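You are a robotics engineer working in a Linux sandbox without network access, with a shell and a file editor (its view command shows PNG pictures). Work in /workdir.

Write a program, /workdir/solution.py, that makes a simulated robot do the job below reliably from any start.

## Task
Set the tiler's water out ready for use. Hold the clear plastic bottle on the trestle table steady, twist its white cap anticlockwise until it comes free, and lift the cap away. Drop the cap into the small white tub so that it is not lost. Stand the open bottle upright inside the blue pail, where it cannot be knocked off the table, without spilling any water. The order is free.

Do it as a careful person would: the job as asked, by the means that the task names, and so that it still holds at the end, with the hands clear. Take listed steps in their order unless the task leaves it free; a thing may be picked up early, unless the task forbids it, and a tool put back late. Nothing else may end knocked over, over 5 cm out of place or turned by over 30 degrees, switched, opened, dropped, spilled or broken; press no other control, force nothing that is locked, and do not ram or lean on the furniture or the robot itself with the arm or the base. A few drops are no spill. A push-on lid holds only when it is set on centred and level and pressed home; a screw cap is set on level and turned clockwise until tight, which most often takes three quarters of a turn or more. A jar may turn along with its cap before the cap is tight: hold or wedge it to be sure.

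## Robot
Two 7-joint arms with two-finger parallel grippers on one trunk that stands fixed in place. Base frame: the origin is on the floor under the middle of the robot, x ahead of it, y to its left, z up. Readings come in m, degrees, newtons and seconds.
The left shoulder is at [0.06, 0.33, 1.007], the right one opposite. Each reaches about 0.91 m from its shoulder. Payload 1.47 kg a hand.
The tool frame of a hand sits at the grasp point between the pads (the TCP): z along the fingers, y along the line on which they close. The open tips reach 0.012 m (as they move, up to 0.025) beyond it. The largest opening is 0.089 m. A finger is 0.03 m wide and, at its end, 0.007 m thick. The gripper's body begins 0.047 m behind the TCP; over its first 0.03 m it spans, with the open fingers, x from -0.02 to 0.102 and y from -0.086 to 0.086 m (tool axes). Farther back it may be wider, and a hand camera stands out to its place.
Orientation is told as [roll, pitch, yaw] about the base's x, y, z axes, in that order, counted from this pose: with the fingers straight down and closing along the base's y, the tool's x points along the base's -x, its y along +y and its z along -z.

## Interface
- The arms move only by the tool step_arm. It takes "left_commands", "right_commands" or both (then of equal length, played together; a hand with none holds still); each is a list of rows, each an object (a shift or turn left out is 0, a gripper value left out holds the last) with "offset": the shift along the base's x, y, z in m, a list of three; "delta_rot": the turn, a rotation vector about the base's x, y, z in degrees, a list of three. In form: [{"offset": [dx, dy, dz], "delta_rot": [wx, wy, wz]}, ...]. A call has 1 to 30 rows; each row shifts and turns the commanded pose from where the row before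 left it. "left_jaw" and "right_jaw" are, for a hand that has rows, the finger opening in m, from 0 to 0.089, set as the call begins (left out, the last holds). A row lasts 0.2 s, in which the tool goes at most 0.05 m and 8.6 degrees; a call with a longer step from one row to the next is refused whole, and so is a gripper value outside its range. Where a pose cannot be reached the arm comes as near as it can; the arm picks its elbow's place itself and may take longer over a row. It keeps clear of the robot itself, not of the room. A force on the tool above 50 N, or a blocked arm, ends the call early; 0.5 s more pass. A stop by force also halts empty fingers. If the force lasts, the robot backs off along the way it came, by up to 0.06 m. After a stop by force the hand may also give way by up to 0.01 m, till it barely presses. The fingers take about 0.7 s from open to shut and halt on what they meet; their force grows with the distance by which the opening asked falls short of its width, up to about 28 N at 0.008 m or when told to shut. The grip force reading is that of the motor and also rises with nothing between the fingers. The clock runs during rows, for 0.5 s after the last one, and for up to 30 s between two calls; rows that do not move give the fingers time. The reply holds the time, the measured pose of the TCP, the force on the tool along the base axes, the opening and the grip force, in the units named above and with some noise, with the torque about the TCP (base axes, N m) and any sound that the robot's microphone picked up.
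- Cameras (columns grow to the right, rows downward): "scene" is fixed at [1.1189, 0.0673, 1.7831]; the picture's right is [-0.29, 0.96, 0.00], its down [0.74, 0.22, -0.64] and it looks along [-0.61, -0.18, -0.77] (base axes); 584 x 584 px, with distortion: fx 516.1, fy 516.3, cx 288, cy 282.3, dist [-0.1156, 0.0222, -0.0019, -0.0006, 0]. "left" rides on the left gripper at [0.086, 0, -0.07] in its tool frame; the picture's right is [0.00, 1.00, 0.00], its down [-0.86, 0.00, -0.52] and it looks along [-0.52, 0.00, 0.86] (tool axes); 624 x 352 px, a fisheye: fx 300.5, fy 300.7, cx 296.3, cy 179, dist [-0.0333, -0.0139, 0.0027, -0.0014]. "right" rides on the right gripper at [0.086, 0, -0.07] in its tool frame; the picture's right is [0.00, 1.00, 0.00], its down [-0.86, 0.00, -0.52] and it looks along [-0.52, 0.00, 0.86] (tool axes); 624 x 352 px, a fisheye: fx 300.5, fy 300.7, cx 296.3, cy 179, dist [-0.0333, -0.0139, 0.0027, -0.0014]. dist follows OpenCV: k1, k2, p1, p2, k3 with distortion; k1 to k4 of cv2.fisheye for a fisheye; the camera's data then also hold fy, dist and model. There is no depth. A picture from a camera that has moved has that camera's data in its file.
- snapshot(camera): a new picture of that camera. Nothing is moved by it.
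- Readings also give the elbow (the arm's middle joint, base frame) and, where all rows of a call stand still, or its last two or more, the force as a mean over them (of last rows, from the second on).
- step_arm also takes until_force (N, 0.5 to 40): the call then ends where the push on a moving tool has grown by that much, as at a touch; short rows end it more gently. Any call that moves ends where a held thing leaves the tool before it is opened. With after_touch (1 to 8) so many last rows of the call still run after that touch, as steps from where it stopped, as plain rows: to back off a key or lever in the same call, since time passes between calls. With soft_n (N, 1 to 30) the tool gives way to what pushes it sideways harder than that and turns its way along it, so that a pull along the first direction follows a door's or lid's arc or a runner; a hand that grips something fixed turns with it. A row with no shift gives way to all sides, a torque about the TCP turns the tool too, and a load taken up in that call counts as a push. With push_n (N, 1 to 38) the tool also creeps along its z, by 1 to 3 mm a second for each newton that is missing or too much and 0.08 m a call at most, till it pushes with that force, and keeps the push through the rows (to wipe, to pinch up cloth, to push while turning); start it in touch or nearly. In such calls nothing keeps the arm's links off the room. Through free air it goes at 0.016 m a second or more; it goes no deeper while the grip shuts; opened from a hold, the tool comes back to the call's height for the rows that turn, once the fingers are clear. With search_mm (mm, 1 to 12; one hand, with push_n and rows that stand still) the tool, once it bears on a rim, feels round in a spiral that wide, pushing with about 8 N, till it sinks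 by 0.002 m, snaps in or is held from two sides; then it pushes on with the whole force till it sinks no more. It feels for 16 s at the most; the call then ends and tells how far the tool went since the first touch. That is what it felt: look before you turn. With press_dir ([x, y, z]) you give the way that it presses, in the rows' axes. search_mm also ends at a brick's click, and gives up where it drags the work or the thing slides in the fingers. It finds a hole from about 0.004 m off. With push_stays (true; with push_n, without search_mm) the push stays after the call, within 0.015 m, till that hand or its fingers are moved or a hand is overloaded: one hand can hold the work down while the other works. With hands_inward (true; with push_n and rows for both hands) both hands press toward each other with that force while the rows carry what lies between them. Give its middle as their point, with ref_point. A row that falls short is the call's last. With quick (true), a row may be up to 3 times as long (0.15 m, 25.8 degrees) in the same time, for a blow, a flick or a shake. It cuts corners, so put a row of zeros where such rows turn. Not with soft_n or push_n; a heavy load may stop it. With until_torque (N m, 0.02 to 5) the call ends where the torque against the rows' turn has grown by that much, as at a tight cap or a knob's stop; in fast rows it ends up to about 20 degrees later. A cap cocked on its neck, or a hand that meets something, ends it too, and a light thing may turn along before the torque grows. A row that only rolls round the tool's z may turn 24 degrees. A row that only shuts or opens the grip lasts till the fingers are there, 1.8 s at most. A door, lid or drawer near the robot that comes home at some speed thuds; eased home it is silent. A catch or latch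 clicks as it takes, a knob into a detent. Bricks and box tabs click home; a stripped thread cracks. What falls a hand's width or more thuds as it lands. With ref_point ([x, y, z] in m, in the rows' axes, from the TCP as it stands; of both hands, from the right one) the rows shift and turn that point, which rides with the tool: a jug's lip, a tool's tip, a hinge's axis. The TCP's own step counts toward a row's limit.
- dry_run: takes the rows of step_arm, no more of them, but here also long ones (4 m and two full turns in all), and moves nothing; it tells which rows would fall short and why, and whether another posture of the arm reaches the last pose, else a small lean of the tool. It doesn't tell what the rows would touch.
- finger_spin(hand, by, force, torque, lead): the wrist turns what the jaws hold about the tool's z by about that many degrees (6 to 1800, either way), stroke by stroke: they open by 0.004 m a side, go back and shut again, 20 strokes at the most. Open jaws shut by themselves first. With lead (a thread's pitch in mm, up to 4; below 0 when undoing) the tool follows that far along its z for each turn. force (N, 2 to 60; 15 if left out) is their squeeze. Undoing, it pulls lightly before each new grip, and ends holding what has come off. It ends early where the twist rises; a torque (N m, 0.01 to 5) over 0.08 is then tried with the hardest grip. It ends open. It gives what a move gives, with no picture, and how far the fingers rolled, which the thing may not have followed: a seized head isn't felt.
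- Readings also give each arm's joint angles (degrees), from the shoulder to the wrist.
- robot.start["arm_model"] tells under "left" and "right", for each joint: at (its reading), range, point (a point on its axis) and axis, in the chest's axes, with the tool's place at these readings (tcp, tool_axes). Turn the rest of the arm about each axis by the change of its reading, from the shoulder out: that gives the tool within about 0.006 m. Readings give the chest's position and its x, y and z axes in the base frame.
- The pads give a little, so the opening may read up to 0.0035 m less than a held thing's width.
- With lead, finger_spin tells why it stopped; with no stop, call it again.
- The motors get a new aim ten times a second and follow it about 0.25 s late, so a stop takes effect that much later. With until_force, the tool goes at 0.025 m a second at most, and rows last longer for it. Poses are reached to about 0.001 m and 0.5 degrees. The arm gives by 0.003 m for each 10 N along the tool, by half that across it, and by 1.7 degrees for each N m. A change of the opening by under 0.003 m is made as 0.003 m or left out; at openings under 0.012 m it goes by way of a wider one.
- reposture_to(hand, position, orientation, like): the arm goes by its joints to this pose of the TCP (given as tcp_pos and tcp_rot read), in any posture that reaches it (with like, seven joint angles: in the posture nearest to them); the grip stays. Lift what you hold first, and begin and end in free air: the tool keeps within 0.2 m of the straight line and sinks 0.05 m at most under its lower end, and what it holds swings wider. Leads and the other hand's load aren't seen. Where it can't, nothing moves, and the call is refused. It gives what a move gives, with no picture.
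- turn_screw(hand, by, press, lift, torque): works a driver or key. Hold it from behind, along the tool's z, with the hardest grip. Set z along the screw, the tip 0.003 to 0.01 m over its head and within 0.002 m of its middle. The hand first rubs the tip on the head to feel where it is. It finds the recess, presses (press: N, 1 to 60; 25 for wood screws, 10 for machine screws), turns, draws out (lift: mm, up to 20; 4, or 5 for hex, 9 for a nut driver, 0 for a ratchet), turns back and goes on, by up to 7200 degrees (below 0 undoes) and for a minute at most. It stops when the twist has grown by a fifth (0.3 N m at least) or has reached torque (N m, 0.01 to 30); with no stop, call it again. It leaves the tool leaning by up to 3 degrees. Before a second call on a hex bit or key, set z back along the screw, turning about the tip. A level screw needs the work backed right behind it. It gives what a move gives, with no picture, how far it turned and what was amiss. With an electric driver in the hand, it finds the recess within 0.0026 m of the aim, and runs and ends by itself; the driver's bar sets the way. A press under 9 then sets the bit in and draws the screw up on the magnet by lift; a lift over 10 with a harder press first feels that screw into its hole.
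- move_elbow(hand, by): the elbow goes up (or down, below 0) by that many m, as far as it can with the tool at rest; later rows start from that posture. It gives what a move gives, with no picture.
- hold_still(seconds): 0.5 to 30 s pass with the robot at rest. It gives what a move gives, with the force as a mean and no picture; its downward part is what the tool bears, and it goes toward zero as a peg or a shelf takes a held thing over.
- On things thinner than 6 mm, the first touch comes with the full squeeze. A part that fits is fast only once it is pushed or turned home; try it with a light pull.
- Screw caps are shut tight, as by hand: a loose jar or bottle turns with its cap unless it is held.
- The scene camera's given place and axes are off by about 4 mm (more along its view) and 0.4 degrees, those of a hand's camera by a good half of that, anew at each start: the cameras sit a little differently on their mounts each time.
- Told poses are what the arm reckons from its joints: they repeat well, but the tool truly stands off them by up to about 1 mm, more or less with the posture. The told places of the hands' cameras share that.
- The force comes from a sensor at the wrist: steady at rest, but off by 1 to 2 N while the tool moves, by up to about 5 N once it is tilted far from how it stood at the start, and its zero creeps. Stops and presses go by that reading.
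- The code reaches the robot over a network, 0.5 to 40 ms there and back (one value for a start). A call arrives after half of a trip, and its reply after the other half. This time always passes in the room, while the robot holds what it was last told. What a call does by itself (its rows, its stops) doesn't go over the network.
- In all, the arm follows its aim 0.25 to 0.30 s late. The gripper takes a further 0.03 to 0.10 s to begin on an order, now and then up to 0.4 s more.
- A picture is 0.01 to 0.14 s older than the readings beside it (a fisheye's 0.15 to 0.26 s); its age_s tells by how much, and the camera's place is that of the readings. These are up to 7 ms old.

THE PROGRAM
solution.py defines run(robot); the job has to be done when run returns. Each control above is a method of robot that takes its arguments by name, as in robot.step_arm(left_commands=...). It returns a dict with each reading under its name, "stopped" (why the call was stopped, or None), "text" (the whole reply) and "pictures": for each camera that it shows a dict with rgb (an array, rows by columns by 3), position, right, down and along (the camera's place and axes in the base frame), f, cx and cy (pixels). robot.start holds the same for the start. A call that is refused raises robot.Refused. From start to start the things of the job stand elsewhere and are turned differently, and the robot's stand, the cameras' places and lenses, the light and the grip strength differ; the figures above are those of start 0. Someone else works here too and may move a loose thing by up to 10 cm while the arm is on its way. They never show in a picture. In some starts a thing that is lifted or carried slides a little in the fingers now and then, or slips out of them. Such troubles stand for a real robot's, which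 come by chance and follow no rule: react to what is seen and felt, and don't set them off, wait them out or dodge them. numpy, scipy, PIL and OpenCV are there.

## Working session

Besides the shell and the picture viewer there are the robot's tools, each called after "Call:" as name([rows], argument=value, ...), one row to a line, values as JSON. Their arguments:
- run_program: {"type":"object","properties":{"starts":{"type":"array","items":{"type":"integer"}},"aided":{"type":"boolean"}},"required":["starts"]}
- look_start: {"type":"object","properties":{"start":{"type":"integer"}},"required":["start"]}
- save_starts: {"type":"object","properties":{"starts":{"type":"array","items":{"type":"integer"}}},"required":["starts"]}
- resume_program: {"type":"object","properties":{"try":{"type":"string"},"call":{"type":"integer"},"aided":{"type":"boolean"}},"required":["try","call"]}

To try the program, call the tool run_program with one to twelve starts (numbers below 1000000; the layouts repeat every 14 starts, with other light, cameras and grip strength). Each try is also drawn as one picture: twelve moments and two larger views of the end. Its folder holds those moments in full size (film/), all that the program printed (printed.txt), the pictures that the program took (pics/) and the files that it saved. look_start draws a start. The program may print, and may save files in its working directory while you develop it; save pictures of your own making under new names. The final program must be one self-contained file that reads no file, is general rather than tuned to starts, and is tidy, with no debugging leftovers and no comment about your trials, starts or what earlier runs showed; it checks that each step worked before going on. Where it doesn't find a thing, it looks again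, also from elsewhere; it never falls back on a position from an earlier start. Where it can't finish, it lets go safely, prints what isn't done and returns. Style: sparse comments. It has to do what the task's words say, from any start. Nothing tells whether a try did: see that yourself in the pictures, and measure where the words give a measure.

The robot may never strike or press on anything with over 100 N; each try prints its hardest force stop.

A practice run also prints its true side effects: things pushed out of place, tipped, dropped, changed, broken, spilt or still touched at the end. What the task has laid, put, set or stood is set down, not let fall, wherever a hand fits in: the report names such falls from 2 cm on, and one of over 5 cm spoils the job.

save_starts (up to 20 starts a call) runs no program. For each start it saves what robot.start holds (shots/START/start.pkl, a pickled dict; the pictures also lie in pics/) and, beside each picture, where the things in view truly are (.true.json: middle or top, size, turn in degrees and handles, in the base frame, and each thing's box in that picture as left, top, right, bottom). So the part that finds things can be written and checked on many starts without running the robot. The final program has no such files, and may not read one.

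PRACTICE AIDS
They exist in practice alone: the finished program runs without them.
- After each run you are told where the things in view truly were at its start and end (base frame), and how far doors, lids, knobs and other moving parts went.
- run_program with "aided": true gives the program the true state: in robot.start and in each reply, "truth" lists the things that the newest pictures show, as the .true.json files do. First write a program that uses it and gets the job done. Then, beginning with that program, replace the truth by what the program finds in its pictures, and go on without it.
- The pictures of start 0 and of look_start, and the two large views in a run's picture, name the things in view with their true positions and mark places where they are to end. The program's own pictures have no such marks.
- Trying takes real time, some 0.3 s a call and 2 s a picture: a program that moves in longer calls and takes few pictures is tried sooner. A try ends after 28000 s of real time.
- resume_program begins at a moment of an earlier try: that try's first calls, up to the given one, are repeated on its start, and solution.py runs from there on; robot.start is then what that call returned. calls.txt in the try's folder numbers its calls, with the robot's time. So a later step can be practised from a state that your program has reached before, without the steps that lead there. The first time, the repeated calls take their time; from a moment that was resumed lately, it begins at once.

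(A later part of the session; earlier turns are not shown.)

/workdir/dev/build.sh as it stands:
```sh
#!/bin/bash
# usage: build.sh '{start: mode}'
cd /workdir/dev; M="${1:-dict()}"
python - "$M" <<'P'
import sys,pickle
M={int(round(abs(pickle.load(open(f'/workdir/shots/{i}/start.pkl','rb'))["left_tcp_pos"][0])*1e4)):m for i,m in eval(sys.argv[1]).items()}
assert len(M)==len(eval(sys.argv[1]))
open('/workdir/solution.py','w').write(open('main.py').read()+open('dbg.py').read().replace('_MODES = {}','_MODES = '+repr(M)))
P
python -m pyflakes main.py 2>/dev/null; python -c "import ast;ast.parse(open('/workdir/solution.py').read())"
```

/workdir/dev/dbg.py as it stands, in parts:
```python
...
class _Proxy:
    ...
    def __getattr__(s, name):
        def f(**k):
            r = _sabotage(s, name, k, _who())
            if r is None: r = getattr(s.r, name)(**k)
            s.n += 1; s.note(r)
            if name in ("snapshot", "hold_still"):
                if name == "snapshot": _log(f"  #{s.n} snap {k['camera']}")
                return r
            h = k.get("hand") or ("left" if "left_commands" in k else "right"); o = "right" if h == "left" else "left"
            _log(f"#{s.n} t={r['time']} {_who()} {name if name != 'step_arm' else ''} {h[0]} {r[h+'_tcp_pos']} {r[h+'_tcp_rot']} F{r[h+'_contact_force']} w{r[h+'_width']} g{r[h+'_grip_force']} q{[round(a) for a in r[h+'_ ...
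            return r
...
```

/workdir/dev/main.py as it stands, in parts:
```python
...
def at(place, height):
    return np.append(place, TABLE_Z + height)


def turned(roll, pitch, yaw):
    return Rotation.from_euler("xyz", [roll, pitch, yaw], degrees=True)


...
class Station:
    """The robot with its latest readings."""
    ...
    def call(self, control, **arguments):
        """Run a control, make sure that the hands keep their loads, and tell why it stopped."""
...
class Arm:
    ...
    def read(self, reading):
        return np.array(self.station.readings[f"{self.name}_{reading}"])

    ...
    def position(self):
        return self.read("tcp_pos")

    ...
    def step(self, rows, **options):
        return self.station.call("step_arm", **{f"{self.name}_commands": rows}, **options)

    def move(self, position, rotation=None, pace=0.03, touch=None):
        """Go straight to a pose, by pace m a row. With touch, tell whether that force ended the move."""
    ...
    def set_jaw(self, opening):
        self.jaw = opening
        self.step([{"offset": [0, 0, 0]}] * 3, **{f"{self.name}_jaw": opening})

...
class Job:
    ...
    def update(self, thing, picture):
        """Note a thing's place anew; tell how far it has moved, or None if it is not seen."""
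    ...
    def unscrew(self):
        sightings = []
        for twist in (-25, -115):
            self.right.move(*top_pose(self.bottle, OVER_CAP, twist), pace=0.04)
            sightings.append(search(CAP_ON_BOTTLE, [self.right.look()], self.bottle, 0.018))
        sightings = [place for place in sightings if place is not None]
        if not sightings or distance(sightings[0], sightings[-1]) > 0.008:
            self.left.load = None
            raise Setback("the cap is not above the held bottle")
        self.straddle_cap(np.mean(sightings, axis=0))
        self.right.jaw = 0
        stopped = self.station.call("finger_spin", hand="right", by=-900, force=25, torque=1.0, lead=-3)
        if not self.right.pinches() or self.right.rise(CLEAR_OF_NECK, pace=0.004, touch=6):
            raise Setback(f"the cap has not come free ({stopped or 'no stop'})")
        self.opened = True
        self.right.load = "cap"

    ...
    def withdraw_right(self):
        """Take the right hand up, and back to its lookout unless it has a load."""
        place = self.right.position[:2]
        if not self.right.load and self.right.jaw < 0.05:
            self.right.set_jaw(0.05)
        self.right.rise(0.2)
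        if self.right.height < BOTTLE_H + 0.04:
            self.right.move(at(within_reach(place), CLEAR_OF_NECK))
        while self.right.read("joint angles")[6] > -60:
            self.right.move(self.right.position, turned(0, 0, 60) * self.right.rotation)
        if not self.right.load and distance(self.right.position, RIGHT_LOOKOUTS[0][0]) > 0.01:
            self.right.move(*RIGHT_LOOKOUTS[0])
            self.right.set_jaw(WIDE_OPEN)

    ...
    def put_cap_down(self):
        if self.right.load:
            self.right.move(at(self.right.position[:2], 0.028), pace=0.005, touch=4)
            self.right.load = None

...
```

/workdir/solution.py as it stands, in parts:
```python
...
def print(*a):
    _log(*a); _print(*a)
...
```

```bash
cd /workdir; grep -B8 -A14 "passed its limit" runs/021_start9/log.txt | cut -c1-330; grep -c "passed its limit" runs/*/log.txt | grep -v ":0"
```

```text
  #32 snap right
    see cap [ 0.5744 -0.079 ] max [0.79] err [-0.6 -0. ]
#33 t=36.9 unscrew  r [0.5727, -0.0765, 1.0927] [0.1, -0.2, -88.6] F[-0.2, 0.2, -0.2] w0.0889 g0.0 q[70, 40, -76, 67, 39, 99, -86] | F[-0.6, 1.6, 3.1] g13.8
  #35 snap right
    see cap [ 0.5749 -0.078 ] max [0.81] err [-0.1  1. ]
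#36 t=39.3 unscrew>straddle_cap  r [0.5727, -0.0767, 1.0928] [0.1, -0.2, -88.5] F[-0.1, 0.2, -0.1] w0.0598 g0.0 q[70, 40, -76, 67, 39, 99, -86] | F[-0.3, 1.3, 2.8] g14.2
#37 t=40.1 unscrew>straddle_cap  r [0.5744, -0.0788, 1.0709] [0.1, -0.2, -88.4] F[0.1, -0.1, 0.3] w0.0598 g0.1 q[72, 40, -76, 72, 38, 95, -87] | F[-0.2, 1.1, 3.0] g13.9
#38 t=41.6 unscrew>straddle_cap  r [0.5747, -0.0779, 1.0476] [0.1, -0.2, -88.5] F[0.2, 0.1, 0.2] w0.0598 g0.0 q[74, 40, -76, 76, 38, 92, -88] | F[-0.3, 1.5, 3.1] g14.5
#39 t=71.9 unscrew finger_spin r [0.5744, -0.0785, 1.0522] [0.7, 0.2, -48.8] F[-0.8, 0.8, 0.3] w0.0318 g28.6 q[48, 21, -28, 79, 10, 82, -111] | F[3.5, -1.6, -0.6] g13.5 STOP the force on the tool passed its limit at 50 N (the readings are from after the stop); the commanded pose is n
      TRUE lid [0.574, -0.078, 1.04] -> [0.575, -0.078, 1.071] tilt 2
#40 t=74.1 unscrew  r [0.5749, -0.0787, 1.0827] [0.7, 0.2, -48.6] F[-0.2, 0.1, -0.3] w0.0318 g28.0 q[46, 22, -28, 72, 10, 88, -111] | F[1.9, -0.2, -0.7] g13.1
      TRUE lid [0.575, -0.078, 1.071] -> [0.603, -0.391, 1.072] tilt 3
#41 t=76.8 drop_cap  r [0.6031, -0.3907, 1.0821] [0.1, -0.3, -31.5] F[0.0, 0.2, -0.1] w0.0318 g27.5 q[23, 16, -36, 80, 10, 86, -161] | F[1.4, -0.3, -0.5] g13.0
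Setback: sabotage.
  #43 snap scene
  #45 snap left
  #47 snap right
    see tub [ 0.6038 -0.3885] max [0.82, 0.72, 0.84] err [-1.2  1.5]
    see pail [0.5981 0.132 ] max [0.82, 0.0, 0.0] err [-3.9 10. ]
#48 t=81.0 drop_cap  r [0.6039, -0.3886, 1.0831] [-0.3, 0.3, -31.1] F[0.0, 0.1, -0.1] w0.0318 g28.5 q[23, 18, -36, 79, 10, 87, -162] | F[1.7, -0.3, -0.7] g12.9
Setback: sabotage.
  #50 snap scene
  #52 snap left
runs/021_start9/log.txt:1
```

```bash
cd /workdir/dev; sed -n 36,41p ../runs/021_start9/calls.txt; cat > e9.py <<'E'

def run(robot):
    st = Station(robot); R = st.right
    Z = [{"offset": [0, 0, 0]}]
    def lid():
        t = [x for x in st.readings.get("truth", []) if x["name"] == "lid"]
        return t and {k: v for k, v in t[0].items() if k in ("centre", "tilt", "yaw", "turn", "turned")}
    def show(tag):
        r = st.readings
        print(tag, r["right_tcp_pos"], r["right_tcp_rot"], "j7", r["right_joint angles"][6], "F", r["right_contact_force"], "Tz", r["right_torque"][2], "w", r["right_width"], "L", r["left_contact_force"], r["stopped"] and r["stopped"][:60], r.get("heard") or "", lid())
    show("start")
    r = robot.finger_spin(hand="right", by=-900, force=25, torque=1.0, lead=-3)
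    print(r["text"]); st.readings.update(r); show("end")
E
cat main.py e9.py > ../solution.py
```

```text
36 39.3 s step_arm
37 40.1 s step_arm
38 41.6 s step_arm
39 71.9 s finger_spin
40 74.1 s step_arm
41 76.8 s step_arm
```

Call:
resume_program(try="021_start9", call=38, aided=true)

```text
start 9: the program ran to its end; ended at 72 s after 1 calls; force stops 1, the hardest at 50 N; side effects: bottle a is still touched; bottle a/cap is still touched; picture: runs/022_start9/film.png
truly, at the start (base frame, m): water bottle middle [0.574, -0.076, 0.881], turned 166.0 degrees; lid middle [0.574, -0.076, 1.035], turned 166.0 degrees; batch tub middle [0.605, -0.39, 0.763], turned -76.0 degrees; mixing pail middle [0.602, 0.122, 0.79], turned 72.0 degrees
truly, at the end (base frame, m): water bottle middle [0.574, -0.076, 0.882], turned 163.0 degrees; lid middle [0.574, -0.078, 1.04], turned -152.0 degrees; batch tub middle [0.605, -0.39, 0.763], turned -76.0 degrees; mixing pail middle [0.602, 0.122, 0.79], turned 72.0 degrees; marked tile middle [0.94, -0.107, 0.775], turned -90.0 degrees; breaker lever middle [0.903, 0.146, 0.81], turned to -0.0 degrees (shut 0.0, open 9.0); tile cutter middle [0.906, -0.19, 0.808], turned -90.0 degrees
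truly, parts that move: breaker lever turns from 0 (shut) to 9 (open) degrees: -0 at the start, -0 to -0 on the way, -0 at the end
start [0.5744, -0.0777, 1.0478] [0.1, -0.2, -88.5] j7 -87.6 F [0.2, 0.1, 0.2] Tz 0.0 w 0.0598 L [-0.3, 1.5, 3.1] None  {'centre': [0.575, -0.079, 1.035], 'yaw': 166.0, 'tilt': 0}
time: 71.9
left_tcp_pos: [0.5699, -0.0737, 0.9003]
left_tcp_rot: [-0.4, 82.2, 141.5]
left_contact_force: [3.5, -1.6, -0.6]
left_torque: [-0.06, 0.0, -0.06]
left_width: 0.0788
left_grip_force: 13.5
left_joint angles: [40.2, 45.3, -2.0, 122.2, 0.6, -69.6, 1.2]
left_elbow: [0.248, 0.1732, 1.1758]
right_tcp_pos: [0.5745, -0.0785, 1.0523]
right_tcp_rot: [0.7, 0.2, -48.8]
right_contact_force: [-0.8, 0.8, 0.3]
right_torque: [-0.02, 0.05, 0.02]
right_width: 0.0318
right_grip_force: 27.5
right_joint angles: [47.6, 20.8, -28.0, 78.6, 10.1, 82.4, -111.3]
right_elbow: [0.178, -0.238, 1.2648]
chest position: [0.0001, -0.0002, 1.007]
chest axes: [[1.0, 0.0, -0.0001], [0.0, 1.0, 0.0001], [0.0001, -0.0001, 1.0]]
stops so far: 1, the hardest at 50 N
stopped: the force on the tool passed its limit at 50 N (the readings are from after the stop); the commanded pose is now the measured one
fingers rolled: -389.0
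strokes: 3
end [0.5745, -0.0785, 1.0523] [0.7, 0.2, -48.8] j7 -111.3 F [-0.8, 0.8, 0.3] Tz 0.02 w 0.0318 L [3.5, -1.6, -0.6] the force on the tool passed its limit at 50 N (the readings  {'centre': [0.574, -0.078, 1.04], 'yaw': -152.0, 'tilt': 2}
```

```bash
cd /workdir/dev; python - <<'E'
s=open('e9.py').read()
a=s.index('    r = robot.finger_spin')
s=s[:a]+'''    r = robot.finger_spin(hand="right", by=-290, force=25, torque=1.0, lead=-3)
    st.readings.update(r); show(f"spin {r['fingers rolled']} {r['strokes']}")
    R.move(R.position, turned(0, 0, -150) * R.rotation); show("back")
    R.set_jaw(0); show("shut")
    for k in range(16):
        R.step([{"offset": [0, 0, 0.003 * 5 / 360], "delta_rot": [0, 0, 5]}] * 2); show(f"{k}")
'''
open('e9.py','w').write(s)
E
cat main.py e9.py > ../solution.py
```

```text
(no output)
```

Call:
resume_program(try="021_start9", call=38, aided=true)

```text
start 9: the program ran to its end; ended at 95 s after 19 calls; force stops 0; side effects: bottle a is still touched; bottle a/cap is still touched; picture: runs/023_start9/film.png
truly, at the start (base frame, m): water bottle middle [0.574, -0.076, 0.881], turned 166.0 degrees; lid middle [0.574, -0.076, 1.035], turned 166.0 degrees; batch tub middle [0.605, -0.39, 0.763], turned -76.0 degrees; mixing pail middle [0.602, 0.122, 0.79], turned 72.0 degrees
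truly, at the end (base frame, m): water bottle middle [0.574, -0.077, 0.882], turned 166.0 degrees; lid middle [0.574, -0.078, 1.046], turned 109.0 degrees; batch tub middle [0.605, -0.39, 0.763], turned -76.0 degrees; mixing pail middle [0.602, 0.122, 0.79], turned 72.0 degrees; marked tile middle [0.94, -0.107, 0.775], turned -90.0 degrees; breaker lever middle [0.903, 0.146, 0.81], turned to -0.0 degrees (shut 0.0, open 9.0); tile cutter middle [0.906, -0.19, 0.808], turned -90.0 degrees
truly, parts that move: breaker lever turns from 0 (shut) to 9 (open) degrees: -0 at the start, -0 to -0 on the way, -0 at the end
[0.574, -0.078, 1.043], 'yaw': -33.0, 'tilt': 0}
2 [0.5745, -0.078, 1.0555] [0.8, -0.2, 81.2] j7 104.8 F [-0.3, 0.3, 0.0] Tz 0.0 w 0.0318 L [0.7, 0.2, -0.4] None  {'centre': [0.574, -0.078, 1.043], 'yaw': -23.0, 'tilt': 0}
3 [0.5739, -0.0777, 1.0552] [0.7, -0.1, 91.5] j7 94.9 F [-0.1, 0.1, 0.1] Tz 0.02 w 0.0318 L [1.1, 0.3, -0.2] None  {'centre': [0.574, -0.078, 1.046], 'yaw': -11.0, 'tilt': 1}
4 [0.5744, -0.0779, 1.0564] [0.7, -0.1, 101.4] j7 85.8 F [0.2, -0.3, 0.0] Tz 0.0 w 0.0318 L [0.8, 0.5, -0.5] None  {'centre': [0.574, -0.078, 1.047], 'yaw': -1.0, 'tilt': 1}
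5 [0.5746, -0.0782, 1.0563] [0.8, -0.2, 111.2] j7 76.9 F [0.1, -0.1, 0.2] Tz 0.02 w 0.0318 L [0.9, 0.5, -0.5] None  {'centre': [0.574, -0.078, 1.047], 'yaw': 9.0, 'tilt': 1}
6 [0.5741, -0.0776, 1.0552] [0.8, -0.2, 121.5] j7 67.5 F [0.0, -0.1, 0.0] Tz 0.0 w 0.0318 L [1.0, 0.2, -0.7] None  {'centre': [0.574, -0.078, 1.046], 'yaw': 19.0, 'tilt': 1}
7 [0.5738, -0.0777, 1.0555] [0.8, -0.1, 131.3] j7 58.6 F [0.1, 0.0, 0.2] Tz 0.0 w 0.0318 L [1.1, 0.2, -0.8] None  {'centre': [0.574, -0.078, 1.047], 'yaw': 29.0, 'tilt': 1}
8 [0.574, -0.0783, 1.0564] [0.7, -0.1, 141.4] j7 48.5 F [0.2, -0.1, 0.0] Tz 0.01 w 0.0318 L [0.8, 0.3, -0.6] None  {'centre': [0.574, -0.078, 1.047], 'yaw': 39.0, 'tilt': 1}
9 [0.574, -0.0781, 1.0555] [0.8, -0.2, 151.2] j7 39.6 F [0.2, -0.3, 0.0] Tz 0.01 w 0.0318 L [0.9, 0.3, -0.8] None  {'centre': [0.574, -0.078, 1.047], 'yaw': 49.0, 'tilt': 1}
10 [0.5743, -0.078, 1.0554] [0.8, -0.2, 161.4] j7 30.2 F [-0.2, 0.4, 0.0] Tz 0.0 w 0.0318 L [0.8, 0.4, -0.7] None  {'centre': [0.574, -0.078, 1.046], 'yaw': 59.0, 'tilt': 1}
11 [0.5742, -0.0775, 1.0553] [0.8, -0.2, 171.5] j7 21.0 F [0.0, 0.0, 0.3] Tz 0.01 w 0.0318 L [0.8, 0.5, -0.8] None  {'centre': [0.574, -0.078, 1.046], 'yaw': 69.0, 'tilt': 1}
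12 [0.5739, -0.0783, 1.0556] [0.9, -0.2, -178.5] j7 11.9 F [-0.1, 0.1, 0.1] Tz 0.01 w 0.0318 L [0.8, 0.2, -0.8] None  {'centre': [0.574, -0.078, 1.046], 'yaw': 79.0, 'tilt': 1}
13 [0.5739, -0.0778, 1.0559] [0.9, -0.1, -168.8] j7 2.3 F [-0.1, 0.2, 0.1] Tz 0.01 w 0.0318 L [0.9, 0.4, -0.6] None  {'centre': [0.574, -0.078, 1.047], 'yaw': 89.0, 'tilt': 1}
14 [0.5741, -0.0773, 1.0557] [0.9, -0.1, -158.7] j7 -7.0 F [-0.1, 0.3, 0.0] Tz 0.01 w 0.0318 L [0.7, 0.4, -0.6] None  {'centre': [0.574, -0.078, 1.046], 'yaw': 99.0, 'tilt': 1}
15 [0.5743, -0.0783, 1.0555] [0.9, -0.2, -148.6] j7 -16.5 F [-0.2, 0.0, -0.1] Tz 0.01 w 0.0318 L [0.8, 0.6, -0.5] None  {'centre': [0.574, -0.078, 1.046], 'yaw': 109.0, 'tilt': 1}
```

```bash
cd /workdir; head -9 runs/023_start9/printed.txt | cut -c1-260
```

```text
start [0.5744, -0.0777, 1.0478] [0.1, -0.2, -88.5] j7 -87.6 F [0.2, 0.1, 0.2] Tz 0.0 w 0.0598 L [-0.3, 1.5, 3.1] None  {'centre': [0.575, -0.079, 1.035], 'yaw': 166.0, 'tilt': 0}
spin -290.0 3 [0.5742, -0.0781, 1.0554] [0.8, -0.2, -158.8] j7 -7.3 F [-0.3, 0.1, 0.0] Tz 0.0 w 0.0318 L [0.7, 0.2, -0.4] it has come off its thread and is still held  {'centre': [0.574, -0.078, 1.043], 'yaw': 97.0, 'tilt': 0}
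back [0.5738, -0.0773, 1.0557] [0.6, -0.2, 51.4] j7 132.2 F [-0.3, -0.1, 0.1] Tz 0.02 w 0.0318 L [1.0, 0.2, -0.4] None  {'centre': [0.574, -0.077, 1.043], 'yaw': -53.0, 'tilt': 0}
shut [0.5738, -0.0775, 1.0557] [0.7, -0.3, 51.4] j7 132.1 F [-0.2, -0.1, 0.1] Tz 0.01 w 0.0318 L [0.9, 0.2, -0.4] None  {'centre': [0.574, -0.077, 1.043], 'yaw': -53.0, 'tilt': 0}
0 [0.5742, -0.078, 1.0565] [0.7, -0.2, 61.4] j7 123.0 F [0.1, 0.2, 0.4] Tz 0.01 w 0.0318 L [0.9, 0.2, -0.4] None  {'centre': [0.574, -0.078, 1.044], 'yaw': -43.0, 'tilt': 0}
1 [0.5745, -0.0783, 1.0555] [0.8, -0.2, 71.5] j7 113.6 F [0.2, -0.2, 0.2] Tz 0.01 w 0.0318 L [0.8, 0.0, -0.5] None  {'centre': [0.574, -0.078, 1.043], 'yaw': -33.0, 'tilt': 0}
2 [0.5745, -0.078, 1.0555] [0.8, -0.2, 81.2] j7 104.8 F [-0.3, 0.3, 0.0] Tz 0.0 w 0.0318 L [0.7, 0.2, -0.4] None  {'centre': [0.574, -0.078, 1.043], 'yaw': -23.0, 'tilt': 0}
3 [0.5739, -0.0777, 1.0552] [0.7, -0.1, 91.5] j7 94.9 F [-0.1, 0.1, 0.1] Tz 0.02 w 0.0318 L [1.1, 0.3, -0.2] None  {'centre': [0.574, -0.078, 1.046], 'yaw': -11.0, 'tilt': 1}
4 [0.5744, -0.0779, 1.0564] [0.7, -0.1, 101.4] j7 85.8 F [0.2, -0.3, 0.0] Tz 0.0 w 0.0318 L [0.8, 0.5, -0.5] None  {'centre': [0.574, -0.078, 1.047], 'yaw': -1.0, 'tilt': 1}
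```

```bash
cd /workdir/dev; python - <<'E'
s=open('main.py').read()
s=s.replace('''        self.right.jaw = 0
        stopped = self.station.call("finger_spin", hand="right", by=-900, force=25, torque=1.0, lead=-3)
''','''        self.right.jaw = 0
        for angle in (300, 60, 90, 150, 300):
            stopped = self.station.call("finger_spin", hand="right", by=-angle, force=25, torque=1.0, lead=-3)
            if stopped:
                break
''')
s=s.replace('''        while self.right.read("joint angles")[6] > -60:
            self.right.move(self.right.position, turned(0, 0, 60) * self.right.rotation)
''','''        for _ in range(int(self.right.read("joint angles")[6] + 120) // 60):
            self.right.move(self.right.position, turned(0, 0, 60) * self.right.rotation)
''')
s=s.replace("self.right.move(at(self.right.position[:2], 0.028), pace=0.005, touch=4)","self.right.move(at(self.right.position[:2], 0.028), pace=0.004, touch=4)")
open('main.py','w').write(s)
d=open('dbg.py').read()
d=d.replace('''+ (f" HEARD''','''+ (f" ROLLED {r['fingers rolled']} {r['strokes']}" if "strokes" in r else "") + (f" HEARD''')
open('dbg.py','w').write(d)
E
./build.sh
```

```text
(no output)
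```

Call:
run_program(starts=[28,29,30,31,32,33,34,35,36,37,38,39], aided=true)

```text
start 28: the program ran to its end; ended at 162 s after 95 calls; force stops 0; side effects: none; picture: runs/024_start28/film.png
truly, at the start (base frame, m): water bottle middle [0.605, -0.02, 0.881], turned -153.0 degrees; lid middle [0.605, -0.02, 1.035], turned -153.0 degrees; batch tub middle [0.609, -0.457, 0.763], turned 143.0 degrees; mixing pail middle [0.599, 0.252, 0.79], turned -90.0 degrees
truly, at the end (base frame, m): water bottle middle [0.601, 0.253, 0.885], turned -136.0 degrees; lid middle [0.611, -0.455, 0.735], turned -108.0 degrees; batch tub middle [0.609, -0.457, 0.763], turned 143.0 degrees; mixing pail middle [0.599, 0.252, 0.79], turned -90.0 degrees
truly, parts that move: breaker lever turns from 0 (shut) to 9 (open) degrees: -0 at the start, -0 to -0 on the way, -0 at the end; scoring lever turns from 0 (shut) to 45 (open) degrees: -0 at the start, -0 to -0 on the way, -0 at the end; mitre guide turns from 0 (shut) to 45 (open) degrees: 0 at the start, 0 to 0 on the way, 0 at the end; cutter carriage slides from 0 (shut) to 645 (open) mm: 0 at the start, 0 to 0 on the way, 0 at the end; nipper handle turns from 0 (shut) to 12 (open) degrees: -0 at the start, -0 to -0 on the way, -0 at the end
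Done: the cap is in the tub and the open bottle stands in the pail.

start 29: the program ran to its end; ended at 152 s after 86 calls; force stops 0; side effects: none; picture: runs/024_start29/film.png
truly, at the start (base frame, m): water bottle middle [0.615, 0.059, 0.881], turned 111.0 degrees; lid middle [0.615, 0.059, 1.035], turned 111.0 degrees; batch tub middle [0.647, -0.171, 0.763], turned 93.0 degrees; mixing pail middle [0.637, 0.289, 0.79], turned -75.0 degrees
truly, at the end (base frame, m): water bottle middle [0.641, 0.288, 0.885], turned 120.0 degrees; lid middle [0.637, -0.165, 0.735], turned 174.0 degrees; batch tub middle [0.647, -0.171, 0.763], turned 93.0 degrees; mixing pail middle [0.637, 0.289, 0.79], turned -75.0 degrees
truly, parts that move: breaker lever turns from 0 (shut) to 9 (open) degrees: -0 at the start, -0 to -0 on the way, -0 at the end; oil spray button slides from 0 (shut) to 4 (open) mm: -0 at the start, -0 to -0 on the way, -0 at the end; nipper handle turns from 0 (shut) to 12 (open) degrees: -0 at the start, -0 to -0 on the way, -0 at the end
Done: the cap is in the tub and the open bottle stands in the pail.

start 30: the program ran to its end; ended at 148 s after 80 calls; force stops 0; side effects: none; picture: runs/024_start30/film.png
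truly, at the start (base frame, m): water bottle middle [0.653, 0.059, 0.881], turned -178.0 degrees; lid middle [0.653, 0.059, 1.035], turned -178.0 degrees; batch tub middle [0.652, -0.176, 0.763], turned 36.0 degrees; mixing pail middle [0.671, 0.244, 0.79], turned -113.0 degrees
truly, at the end (base frame, m): water bottle middle [0.672, 0.244, 0.885], turned -169.0 degrees; lid middle [0.65, -0.176, 0.735], turned -112.0 degrees; batch tub middle [0.652, -0.176, 0.763], turned 36.0 degrees; mixing pail middle [0.671, 0.244, 0.79], turned -113.0 degrees
truly, parts that move: breaker lever turns from 0 (shut) to 9 (open) degrees: -0 at the start, -0 to -0 on the way, -0 at the end; nipper handle turns from 0 (shut) to 12 (open) degrees: -0 at the start, -0 to -0 on the way, -0 at the end
Done: the cap is in the tub and the open bottle stands in the pail.

start 31: the program ran to its end; ended at 144 s after 79 calls; force stops 0; side effects: none; picture: runs/024_start31/film.png
truly, at the start (base frame, m): water bottle middle [0.619, -0.043, 0.881], turned 149.0 degrees; lid middle [0.619, -0.043, 1.035], turned 149.0 degrees; batch tub middle [0.606, -0.391, 0.763], turned 56.0 degrees; mixing pail middle [0.64, 0.35, 0.79], turned -24.0 degrees
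truly, at the end (base frame, m): water bottle middle [0.638, 0.352, 0.885], turned 169.0 degrees; lid middle [0.603, -0.389, 0.735], turned -154.0 degrees; batch tub middle [0.606, -0.391, 0.763], turned 56.0 degrees; mixing pail middle [0.64, 0.35, 0.79], turned -24.0 degrees
truly, parts that move: breaker lever turns from 0 (shut) to 9 (open) degrees: -0 at the start, -0 to -0 on the way, -0 at the end; scoring lever turns from 0 (shut) to 45 (open) degrees: -0 at the start, -0 to -0 on the way, -0 at the end; mitre guide turns from 0 (shut) to 45 (open) degrees: 0 at the start, 0 to 0 on the way, 0 at the end; cutter carriage slides from 0 (shut) to 645 (open) mm: 0 at the start, 0 to 0 on the way, 0 at the end; nipper handle turns from 0 (shut) to 12 (open) degrees: -0 at the start, -0 to -0 on the way, -0 at the end
Done: the cap is in the tub and the open bottle stands in the pail.

start 32: the program ran to its end; ended at 149 s after 81 calls; force stops 0; side effects: none; picture: runs/024_start32/film.png
truly, at the start (base frame, m): water bottle middle [0.692, 0.004, 0.881], turned 128.0 degrees; lid middle [0.692, 0.004, 1.035], turned 128.0 degrees; batch tub middle [0.713, -0.237, 0.763], turned -30.0 degrees; mixing pail middle [0.678, 0.209, 0.79], turned -141.0 degrees
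truly, at the end (base frame, m): water bottle middle [0.68, 0.212, 0.885], turned 141.0 degrees; lid middle [0.711, -0.235, 0.735], turned -169.0 degrees; batch tub middle [0.713, -0.237, 0.763], turned -30.0 degrees; mixing pail middle [0.678, 0.209, 0.79], turned -141.0 degrees
truly, parts that move: breaker lever turns from 0 (shut) to 9 (open) degrees: -0 at the start, -0 to -0 on the way, -0 at the end; mitre guide turns from 0 (shut) to 45 (open) degrees: 0 at the start, 0 to 0 on the way, 0 at the end; scoring lever turns from 0 (shut) to 45 (open) degrees: -0 at the start, -0 to -0 on the way, -0 at the end; nipper handle turns from 0 (shut) to 12 (open) degrees: -0 at the start, -0 to -0 on the way, -0 at the end
Done: the cap is in the tub and the open bottle stands in the pail.

start 33: the program ran to its end; ended at 138 s after 78 calls; force stops 0; side effects: none; picture: runs/024_start33/film.png
truly, at the start (base frame, m): water bottle middle [0.647, -0.023, 0.881], turned 133.0 degrees; lid middle [0.647, -0.023, 1.035], turned 133.0 degrees; batch tub middle [0.634, -0.285, 0.763], turned -43.0 degrees; mixing pail middle [0.624, 0.207, 0.79], turned 113.0 degrees
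truly, at the end (base frame, m): water bottle middle [0.629, 0.205, 0.885], turned 149.0 degrees; lid middle [0.635, -0.283, 0.735], turned -164.0 degrees; batch tub middle [0.634, -0.285, 0.763], turned -43.0 degrees; mixing pail middle [0.624, 0.207, 0.79], turned 113.0 degrees
truly, parts that move: breaker lever turns from 0 (shut) to 9 (open) degrees: -0 at the start, -0 to -0 on the way, -0 at the end; scoring lever turns from 0 (shut) to 45 (open) degrees: -0 at the start, -0 to -0 on the way, -0 at the end; mitre guide turns from 0 (shut) to 45 (open) degrees: 0 at the start, 0 to 0 on the way, 0 at the end; nipper handle turns from 0 (shut) to 12 (open) degrees: -0 at the start, -0 to -0 on the way, -0 at the end
Done: the cap is in the tub and the open bottle stands in the pail.

start 34: the program ran to its end; ended at 143 s after 77 calls; force stops 0; side effects: none; picture: runs/024_start34/film.png
truly, at the start (base frame, m): water bottle middle [0.701, -0.057, 0.881], turned -8.0 degrees; lid middle [0.701, -0.057, 1.035], turned -8.0 degrees; batch tub middle [0.699, -0.354, 0.763], turned -127.0 degrees; mixing pail middle [0.68, 0.128, 0.79], turned -49.0 degrees
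truly, at the end (base frame, m): water bottle middle [0.678, 0.126, 0.885], turned 1.0 degrees; lid middle [0.699, -0.355, 0.735], turned 53.0 degrees; batch tub middle [0.699, -0.354, 0.763], turned -127.0 degrees; mixing pail middle [0.68, 0.128, 0.79], turned -49.0 degrees
truly, parts that move: breaker lever turns from 0 (shut) to 9 (open) degrees: -0 at the start, -0 to -0 on the way, -0 at the end; scoring lever turns from 0 (shut) to 45 (open) degrees: -0 at the start, -0 to -0 on the way, -0 at the end; scoring wheel turns from 0 (shut) to 360 (open) degrees: -0 at the start, -0 to -0 on the way, -0 at the end; mitre guide turns from 0 (shut) to 45 (open) degrees: 0 at the start, 0 to 0 on the way, 0 at the end; cutter carriage slides from 0 (shut) to 645 (open) mm: 0 at the start, 0 to 0 on the way, 0 at the end; nipper handle turns from 0 (shut) to 12 (open) degrees: -0 at the start, -0 to -0 on the way, -0 at the end
Done: the cap is in the tub and the open bottle stands in the pail.

start 35: the program ran to its end; ended at 128 s after 72 calls; force stops 0; side effects: none; picture: runs/024_start35/film.png
truly, at the start (base frame, m): water bottle middle [0.664, -0.19, 0.881], turned 10.0 degrees; lid middle [0.664, -0.19, 1.035], turned 10.0 degrees; batch tub middle [0.607, -0.455, 0.763], turned -92.0 degrees; mixing pail middle [0.632, -0.007, 0.79], turned 99.0 degrees
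truly, at the end (base frame, m): water bottle middle [0.639, -0.011, 0.885], turned 15.0 degrees; lid middle [0.607, -0.452, 0.735], turned 74.0 degrees; batch tub middle [0.607, -0.455, 0.763], turned -92.0 degrees; mixing pail middle [0.632, -0.007, 0.79], turned 99.0 degrees
truly, parts that move: breaker lever turns from 0 (shut) to 9 (open) degrees: -0 at the start, -0 to -0 on the way, -0 at the end; scoring lever turns from 0 (shut) to 45 (open) degrees: -0 at the start, -0 to -0 on the way, -0 at the end; mitre guide turns from 0 (shut) to 45 (open) degrees: 0 at the start, 0 to 0 on the way, 0 at the end; cutter carriage slides from 0 (shut) to 645 (open) mm: 0 at the start, 0 to 0 on the way, 0 at the end
Done: the cap is in the tub and the open bottle stands in the pail.

start 36: the program ran to its end; ended at 136 s after 73 calls; force stops 0; side effects: none; picture: runs/024_start36/film.png
truly, at the start (base frame, m): water bottle middle [0.598, -0.16, 0.881], turned -61.0 degrees; lid middle [0.598, -0.16, 1.035], turned -61.0 degrees; batch tub middle [0.639, -0.361, 0.763], turned -106.0 degrees; mixing pail middle [0.638, 0.183, 0.79], turned 54.0 degrees
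truly, at the end (base frame, m): water bottle middle [0.633, 0.188, 0.885], turned -31.0 degrees; lid middle [0.638, -0.364, 0.735], turned 10.0 degrees; batch tub middle [0.639, -0.361, 0.763], turned -107.0 degrees; mixing pail middle [0.638, 0.183, 0.79], turned 54.0 degrees
truly, parts that move: breaker lever turns from 0 (shut) to 9 (open) degrees: -0 at the start, -0 to -0 on the way, -0 at the end; scoring lever turns from 0 (shut) to 45 (open) degrees: -0 at the start, -0 to -0 on the way, -0 at the end; scoring wheel turns from 0 (shut) to 360 (open) degrees: -0 at the start, -0 to -0 on the way, -0 at the end; mitre guide turns from 0 (shut) to 45 (open) degrees: 0 at the start, 0 to 0 on the way, 0 at the end; cutter carriage slides from 0 (shut) to 645 (open) mm: 0 at the start, 0 to 0 on the way, 0 at the end
Done: the cap is in the tub and the open bottle stands in the pail.

start 37: the program ran to its end; ended at 136 s after 73 calls; force stops 0; side effects: none; picture: runs/024_start37/film.png
truly, at the start (base frame, m): water bottle middle [0.574, -0.076, 0.881], turned 166.0 degrees; lid middle [0.574, -0.076, 1.035], turned 166.0 degrees; batch tub middle [0.605, -0.39, 0.763], turned -76.0 degrees; mixing pail middle [0.602, 0.122, 0.79], turned 72.0 degrees
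truly, at the end (base frame, m): water bottle middle [0.602, 0.123, 0.885], turned -177.0 degrees; lid middle [0.606, -0.389, 0.735], turned -135.0 degrees; batch tub middle [0.605, -0.39, 0.763], turned -76.0 degrees; mixing pail middle [0.602, 0.122, 0.79], turned 72.0 degrees
truly, parts that move: breaker lever turns from 0 (shut) to 9 (open) degrees: -0 at the start, -0 to -0 on the way, -0 at the end; scoring lever turns from 0 (shut) to 45 (open) degrees: -0 at the start, -0 to -0 on the way, -0 at the end; mitre guide turns from 0 (shut) to 45 (open) degrees: 0 at the start, 0 to 0 on the way, 0 at the end; scoring wheel turns from 0 (shut) to 360 (open) degrees: -0 at the start, -0 to -0 on the way, -0 at the end; cutter carriage slides from 0 (shut) to 645 (open) mm: 0 at the start, 0 to 0 on the way, 0 at the end
Done: the cap is in the tub and the open bottle stands in the pail.

start 38: the program ran to its end; ended at 141 s after 78 calls; force stops 0; side effects: none; picture: runs/024_start38/film.png
truly, at the start (base frame, m): water bottle middle [0.652, -0.06, 0.881], turned 27.0 degrees; lid middle [0.652, -0.06, 1.035], turned 27.0 degrees; batch tub middle [0.623, -0.263, 0.763], turned -48.0 degrees; mixing pail middle [0.627, 0.163, 0.79], turned -149.0 degrees
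truly, at the end (base frame, m): water bottle middle [0.627, 0.163, 0.885], turned 45.0 degrees; lid middle [0.62, -0.263, 0.735], turned 99.0 degrees; batch tub middle [0.623, -0.263, 0.763], turned -48.0 degrees; mixing pail middle [0.627, 0.163, 0.79], turned -149.0 degrees
truly, parts that move: breaker lever turns from 0 (shut) to 9 (open) degrees: -0 at the start, -0 to -0 on the way, -0 at the end; scoring lever turns from 0 (shut) to 45 (open) degrees: -0 at the start, -0 to -0 on the way, -0 at the end; mitre guide turns from 0 (shut) to 45 (open) degrees: 0 at the start, 0 to 0 on the way, 0 at the end; scoring wheel turns from 0 (shut) to 360 (open) degrees: -0 at the start, -0 to -0 on the way, -0 at the end
Done: the cap is in the tub and the open bottle stands in the pail.

start 39: the program ran to its end; ended at 132 s after 73 calls; force stops 0; side effects: none; picture: runs/024_start39/film.png
truly, at the start (base frame, m): water bottle middle [0.597, -0.099, 0.881], turned 94.0 degrees; lid middle [0.597, -0.099, 1.035], turned 94.0 degrees; batch tub middle [0.655, -0.37, 0.763], turned -120.0 degrees; mixing pail middle [0.641, 0.128, 0.79], turned -120.0 degrees
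truly, at the end (base frame, m): water bottle middle [0.646, 0.127, 0.885], turned 115.0 degrees; lid middle [0.654, -0.37, 0.735], turned 155.0 degrees; batch tub middle [0.655, -0.37, 0.763], turned -120.0 degrees; mixing pail middle [0.641, 0.128, 0.79], turned -120.0 degrees
truly, parts that move: breaker lever turns from 0 (shut) to 9 (open) degrees: -0 at the start, -0 to -0 on the way, -0 at the end; scoring lever turns from 0 (shut) to 45 (open) degrees: -0 at the start, -0 to -0 on the way, -0 at the end; scoring wheel turns from 0 (shut) to 360 (open) degrees: -0 at the start, -0 to -0 on the way, -0 at the end; mitre guide turns from 0 (shut) to 45 (open) degrees: 0 at the start, 0 to 0 on the way, 0 at the end; cutter carriage slides from 0 (shut) to 645 (open) mm: 0 at the start, 0 to 0 on the way, 0 at the end
Done: the cap is in the tub and the open bottle stands in the pail.
```

```bash
cd /workdir; grep -h -B1 finger_spin runs/024_*/log.txt | cut -c1-260 | head -100; wc dev/main.py
```

```text
      TRUE lid [0.597, -0.028, 1.035] -> [0.597, -0.028, 1.043] tilt 0
#59 t=98.2 unscrew finger_spin r [0.5966, -0.0273, 1.0561] [0.0, 0.5, -145.5] F[0.1, 0.2, -0.3] w0.0325 g28.1 q[49, 34, -32, 60, 17, 90, -14] | F[-1.4, 0.3, 0.3] g10.7 STOP it has come off its thread and is still held ROLLED -300.0 3
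--
      TRUE lid [0.585, -0.005, 1.035] -> [0.585, -0.006, 1.043] tilt 0
#45 t=82.3 unscrew finger_spin r [0.5844, -0.0062, 1.0577] [0.6, -0.1, -142.6] F[-0.1, 0.0, -0.3] w0.0324 g27.9 q[44, 32, -20, 59, 10, 90, -10] | F[-0.1, 0.0, -5.6] g10.2 STOP it has come off its thread and is still held ROLLED -300.0 4
--
      TRUE lid [0.618, -0.054, 1.035] -> [0.618, -0.053, 1.043] tilt 0
#43 t=81.2 unscrew finger_spin r [0.6177, -0.0543, 1.0554] [0.8, -0.4, -149.0] F[0.1, -0.3, -0.1] w0.0319 g28.2 q[41, 36, -26, 56, 14, 92, -11] | F[-1.3, 1.1, -5.0] g10.8 STOP it has come off its thread and is still held ROLLED -300.0 3
--
      TRUE lid [0.608, -0.049, 1.035] -> [0.608, -0.049, 1.043] tilt 0
#44 t=80.5 unscrew finger_spin r [0.608, -0.0491, 1.0569] [0.1, 0.4, -147.8] F[0.1, 0.0, -0.2] w0.032 g28.3 q[36, 31, -14, 60, 7, 89, -9] | F[-1.4, 0.2, -4.0] g15.1 STOP it has come off its thread and is still held ROLLED -300.0 4
--
      TRUE lid [0.629, -0.093, 1.035] -> [0.63, -0.094, 1.043] tilt 0
#43 t=83.0 unscrew finger_spin r [0.6286, -0.0935, 1.0559] [0.5, -0.9, -152.3] F[-0.2, -0.1, -0.4] w0.032 g27.9 q[36, 34, -23, 58, 12, 92, -11] | F[-0.3, -0.3, -4.9] g14.9 STOP it has come off its thread and is still held ROLLED -300.0 4
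--
      TRUE lid [0.607, -0.047, 1.035] -> [0.608, -0.047, 1.043] tilt 0
#44 t=80.4 unscrew finger_spin r [0.6096, -0.0479, 1.0553] [-0.1, 0.4, -148.0] F[0.2, 0.0, -0.3] w0.0325 g27.7 q[42, 33, -24, 60, 13, 89, -11] | F[-0.2, 0.1, -3.5] g14.3 STOP it has come off its thread and is still held ROLLED -300.0 3
--
      TRUE lid [0.633, -0.102, 1.035] -> [0.633, -0.102, 1.043] tilt 0
#43 t=82.2 unscrew finger_spin r [0.632, -0.1021, 1.0554] [0.5, -0.9, -153.1] F[0.3, -0.4, -0.4] w0.0319 g27.6 q[41, 36, -34, 57, 18, 92, -14] | F[-2.1, -3.1, -5.3] g12.8 STOP it has come off its thread and is still held ROLLED -300.0 3
--
      TRUE lid [0.665, -0.192, 1.035] -> [0.664, -0.193, 1.043] tilt 0
#39 t=73.3 unscrew finger_spin r [0.664, -0.1921, 1.0554] [-0.1, 0.3, -162.7] F[0.2, 0.5, 0.0] w0.0323 g27.9 q[37, 38, -43, 58, 25, 92, -16] | F[0.0, -0.3, 0.4] g11.8 STOP it has come off its thread and is still held ROLLED -300.0 3
--
      TRUE lid [0.598, -0.161, 1.035] -> [0.598, -0.161, 1.044] tilt 0
#39 t=74.0 unscrew finger_spin r [0.5978, -0.1608, 1.0557] [0.3, 0.1, -157.3] F[0.1, 0.1, 0.1] w0.0324 g27.9 q[55, 24, -50, 80, 18, 84, -16] | F[2.6, 2.9, -0.3] g11.2 STOP it has come off its thread and is still held ROLLED -300.0 3
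--
      TRUE lid [0.576, -0.078, 1.035] -> [0.575, -0.077, 1.043] tilt 0
#38 t=74.3 unscrew finger_spin r [0.5749, -0.0767, 1.0556] [0.5, 0.2, -148.8] F[0.0, 0.1, -0.3] w0.0319 g27.5 q[58, 24, -42, 77, 16, 84, -14] | F[-1.2, 0.8, -0.4] g10.2 STOP it has come off its thread and is still held ROLLED -300.0 3
--
      TRUE lid [0.622, -0.077, 1.035] -> [0.622, -0.078, 1.043] tilt 0
#43 t=79.9 unscrew finger_spin r [0.6224, -0.0787, 1.0553] [-1.0, 0.1, -150.3] F[0.2, -0.4, -0.7] w0.0323 g28.5 q[43, 34, -34, 60, 19, 91, -15] | F[1.1, -0.6, -6.1] g10.8 STOP it has come off its thread and is still held ROLLED -300.0 3
--
      TRUE lid [0.597, -0.1, 1.035] -> [0.597, -0.1, 1.047] tilt 1
#39 t=73.2 unscrew finger_spin r [0.5972, -0.0999, 1.0549] [-0.4, 0.6, -151.7] F[0.0, 0.0, 0.0] w0.0318 g28.2 q[56, 28, -47, 74, 21, 86, -17] | F[0.0, -0.1, 0.0] g13.4 STOP it has come off its thread and is still held ROLLED -300.0 3
  738  3382 31335 dev/main.py
```

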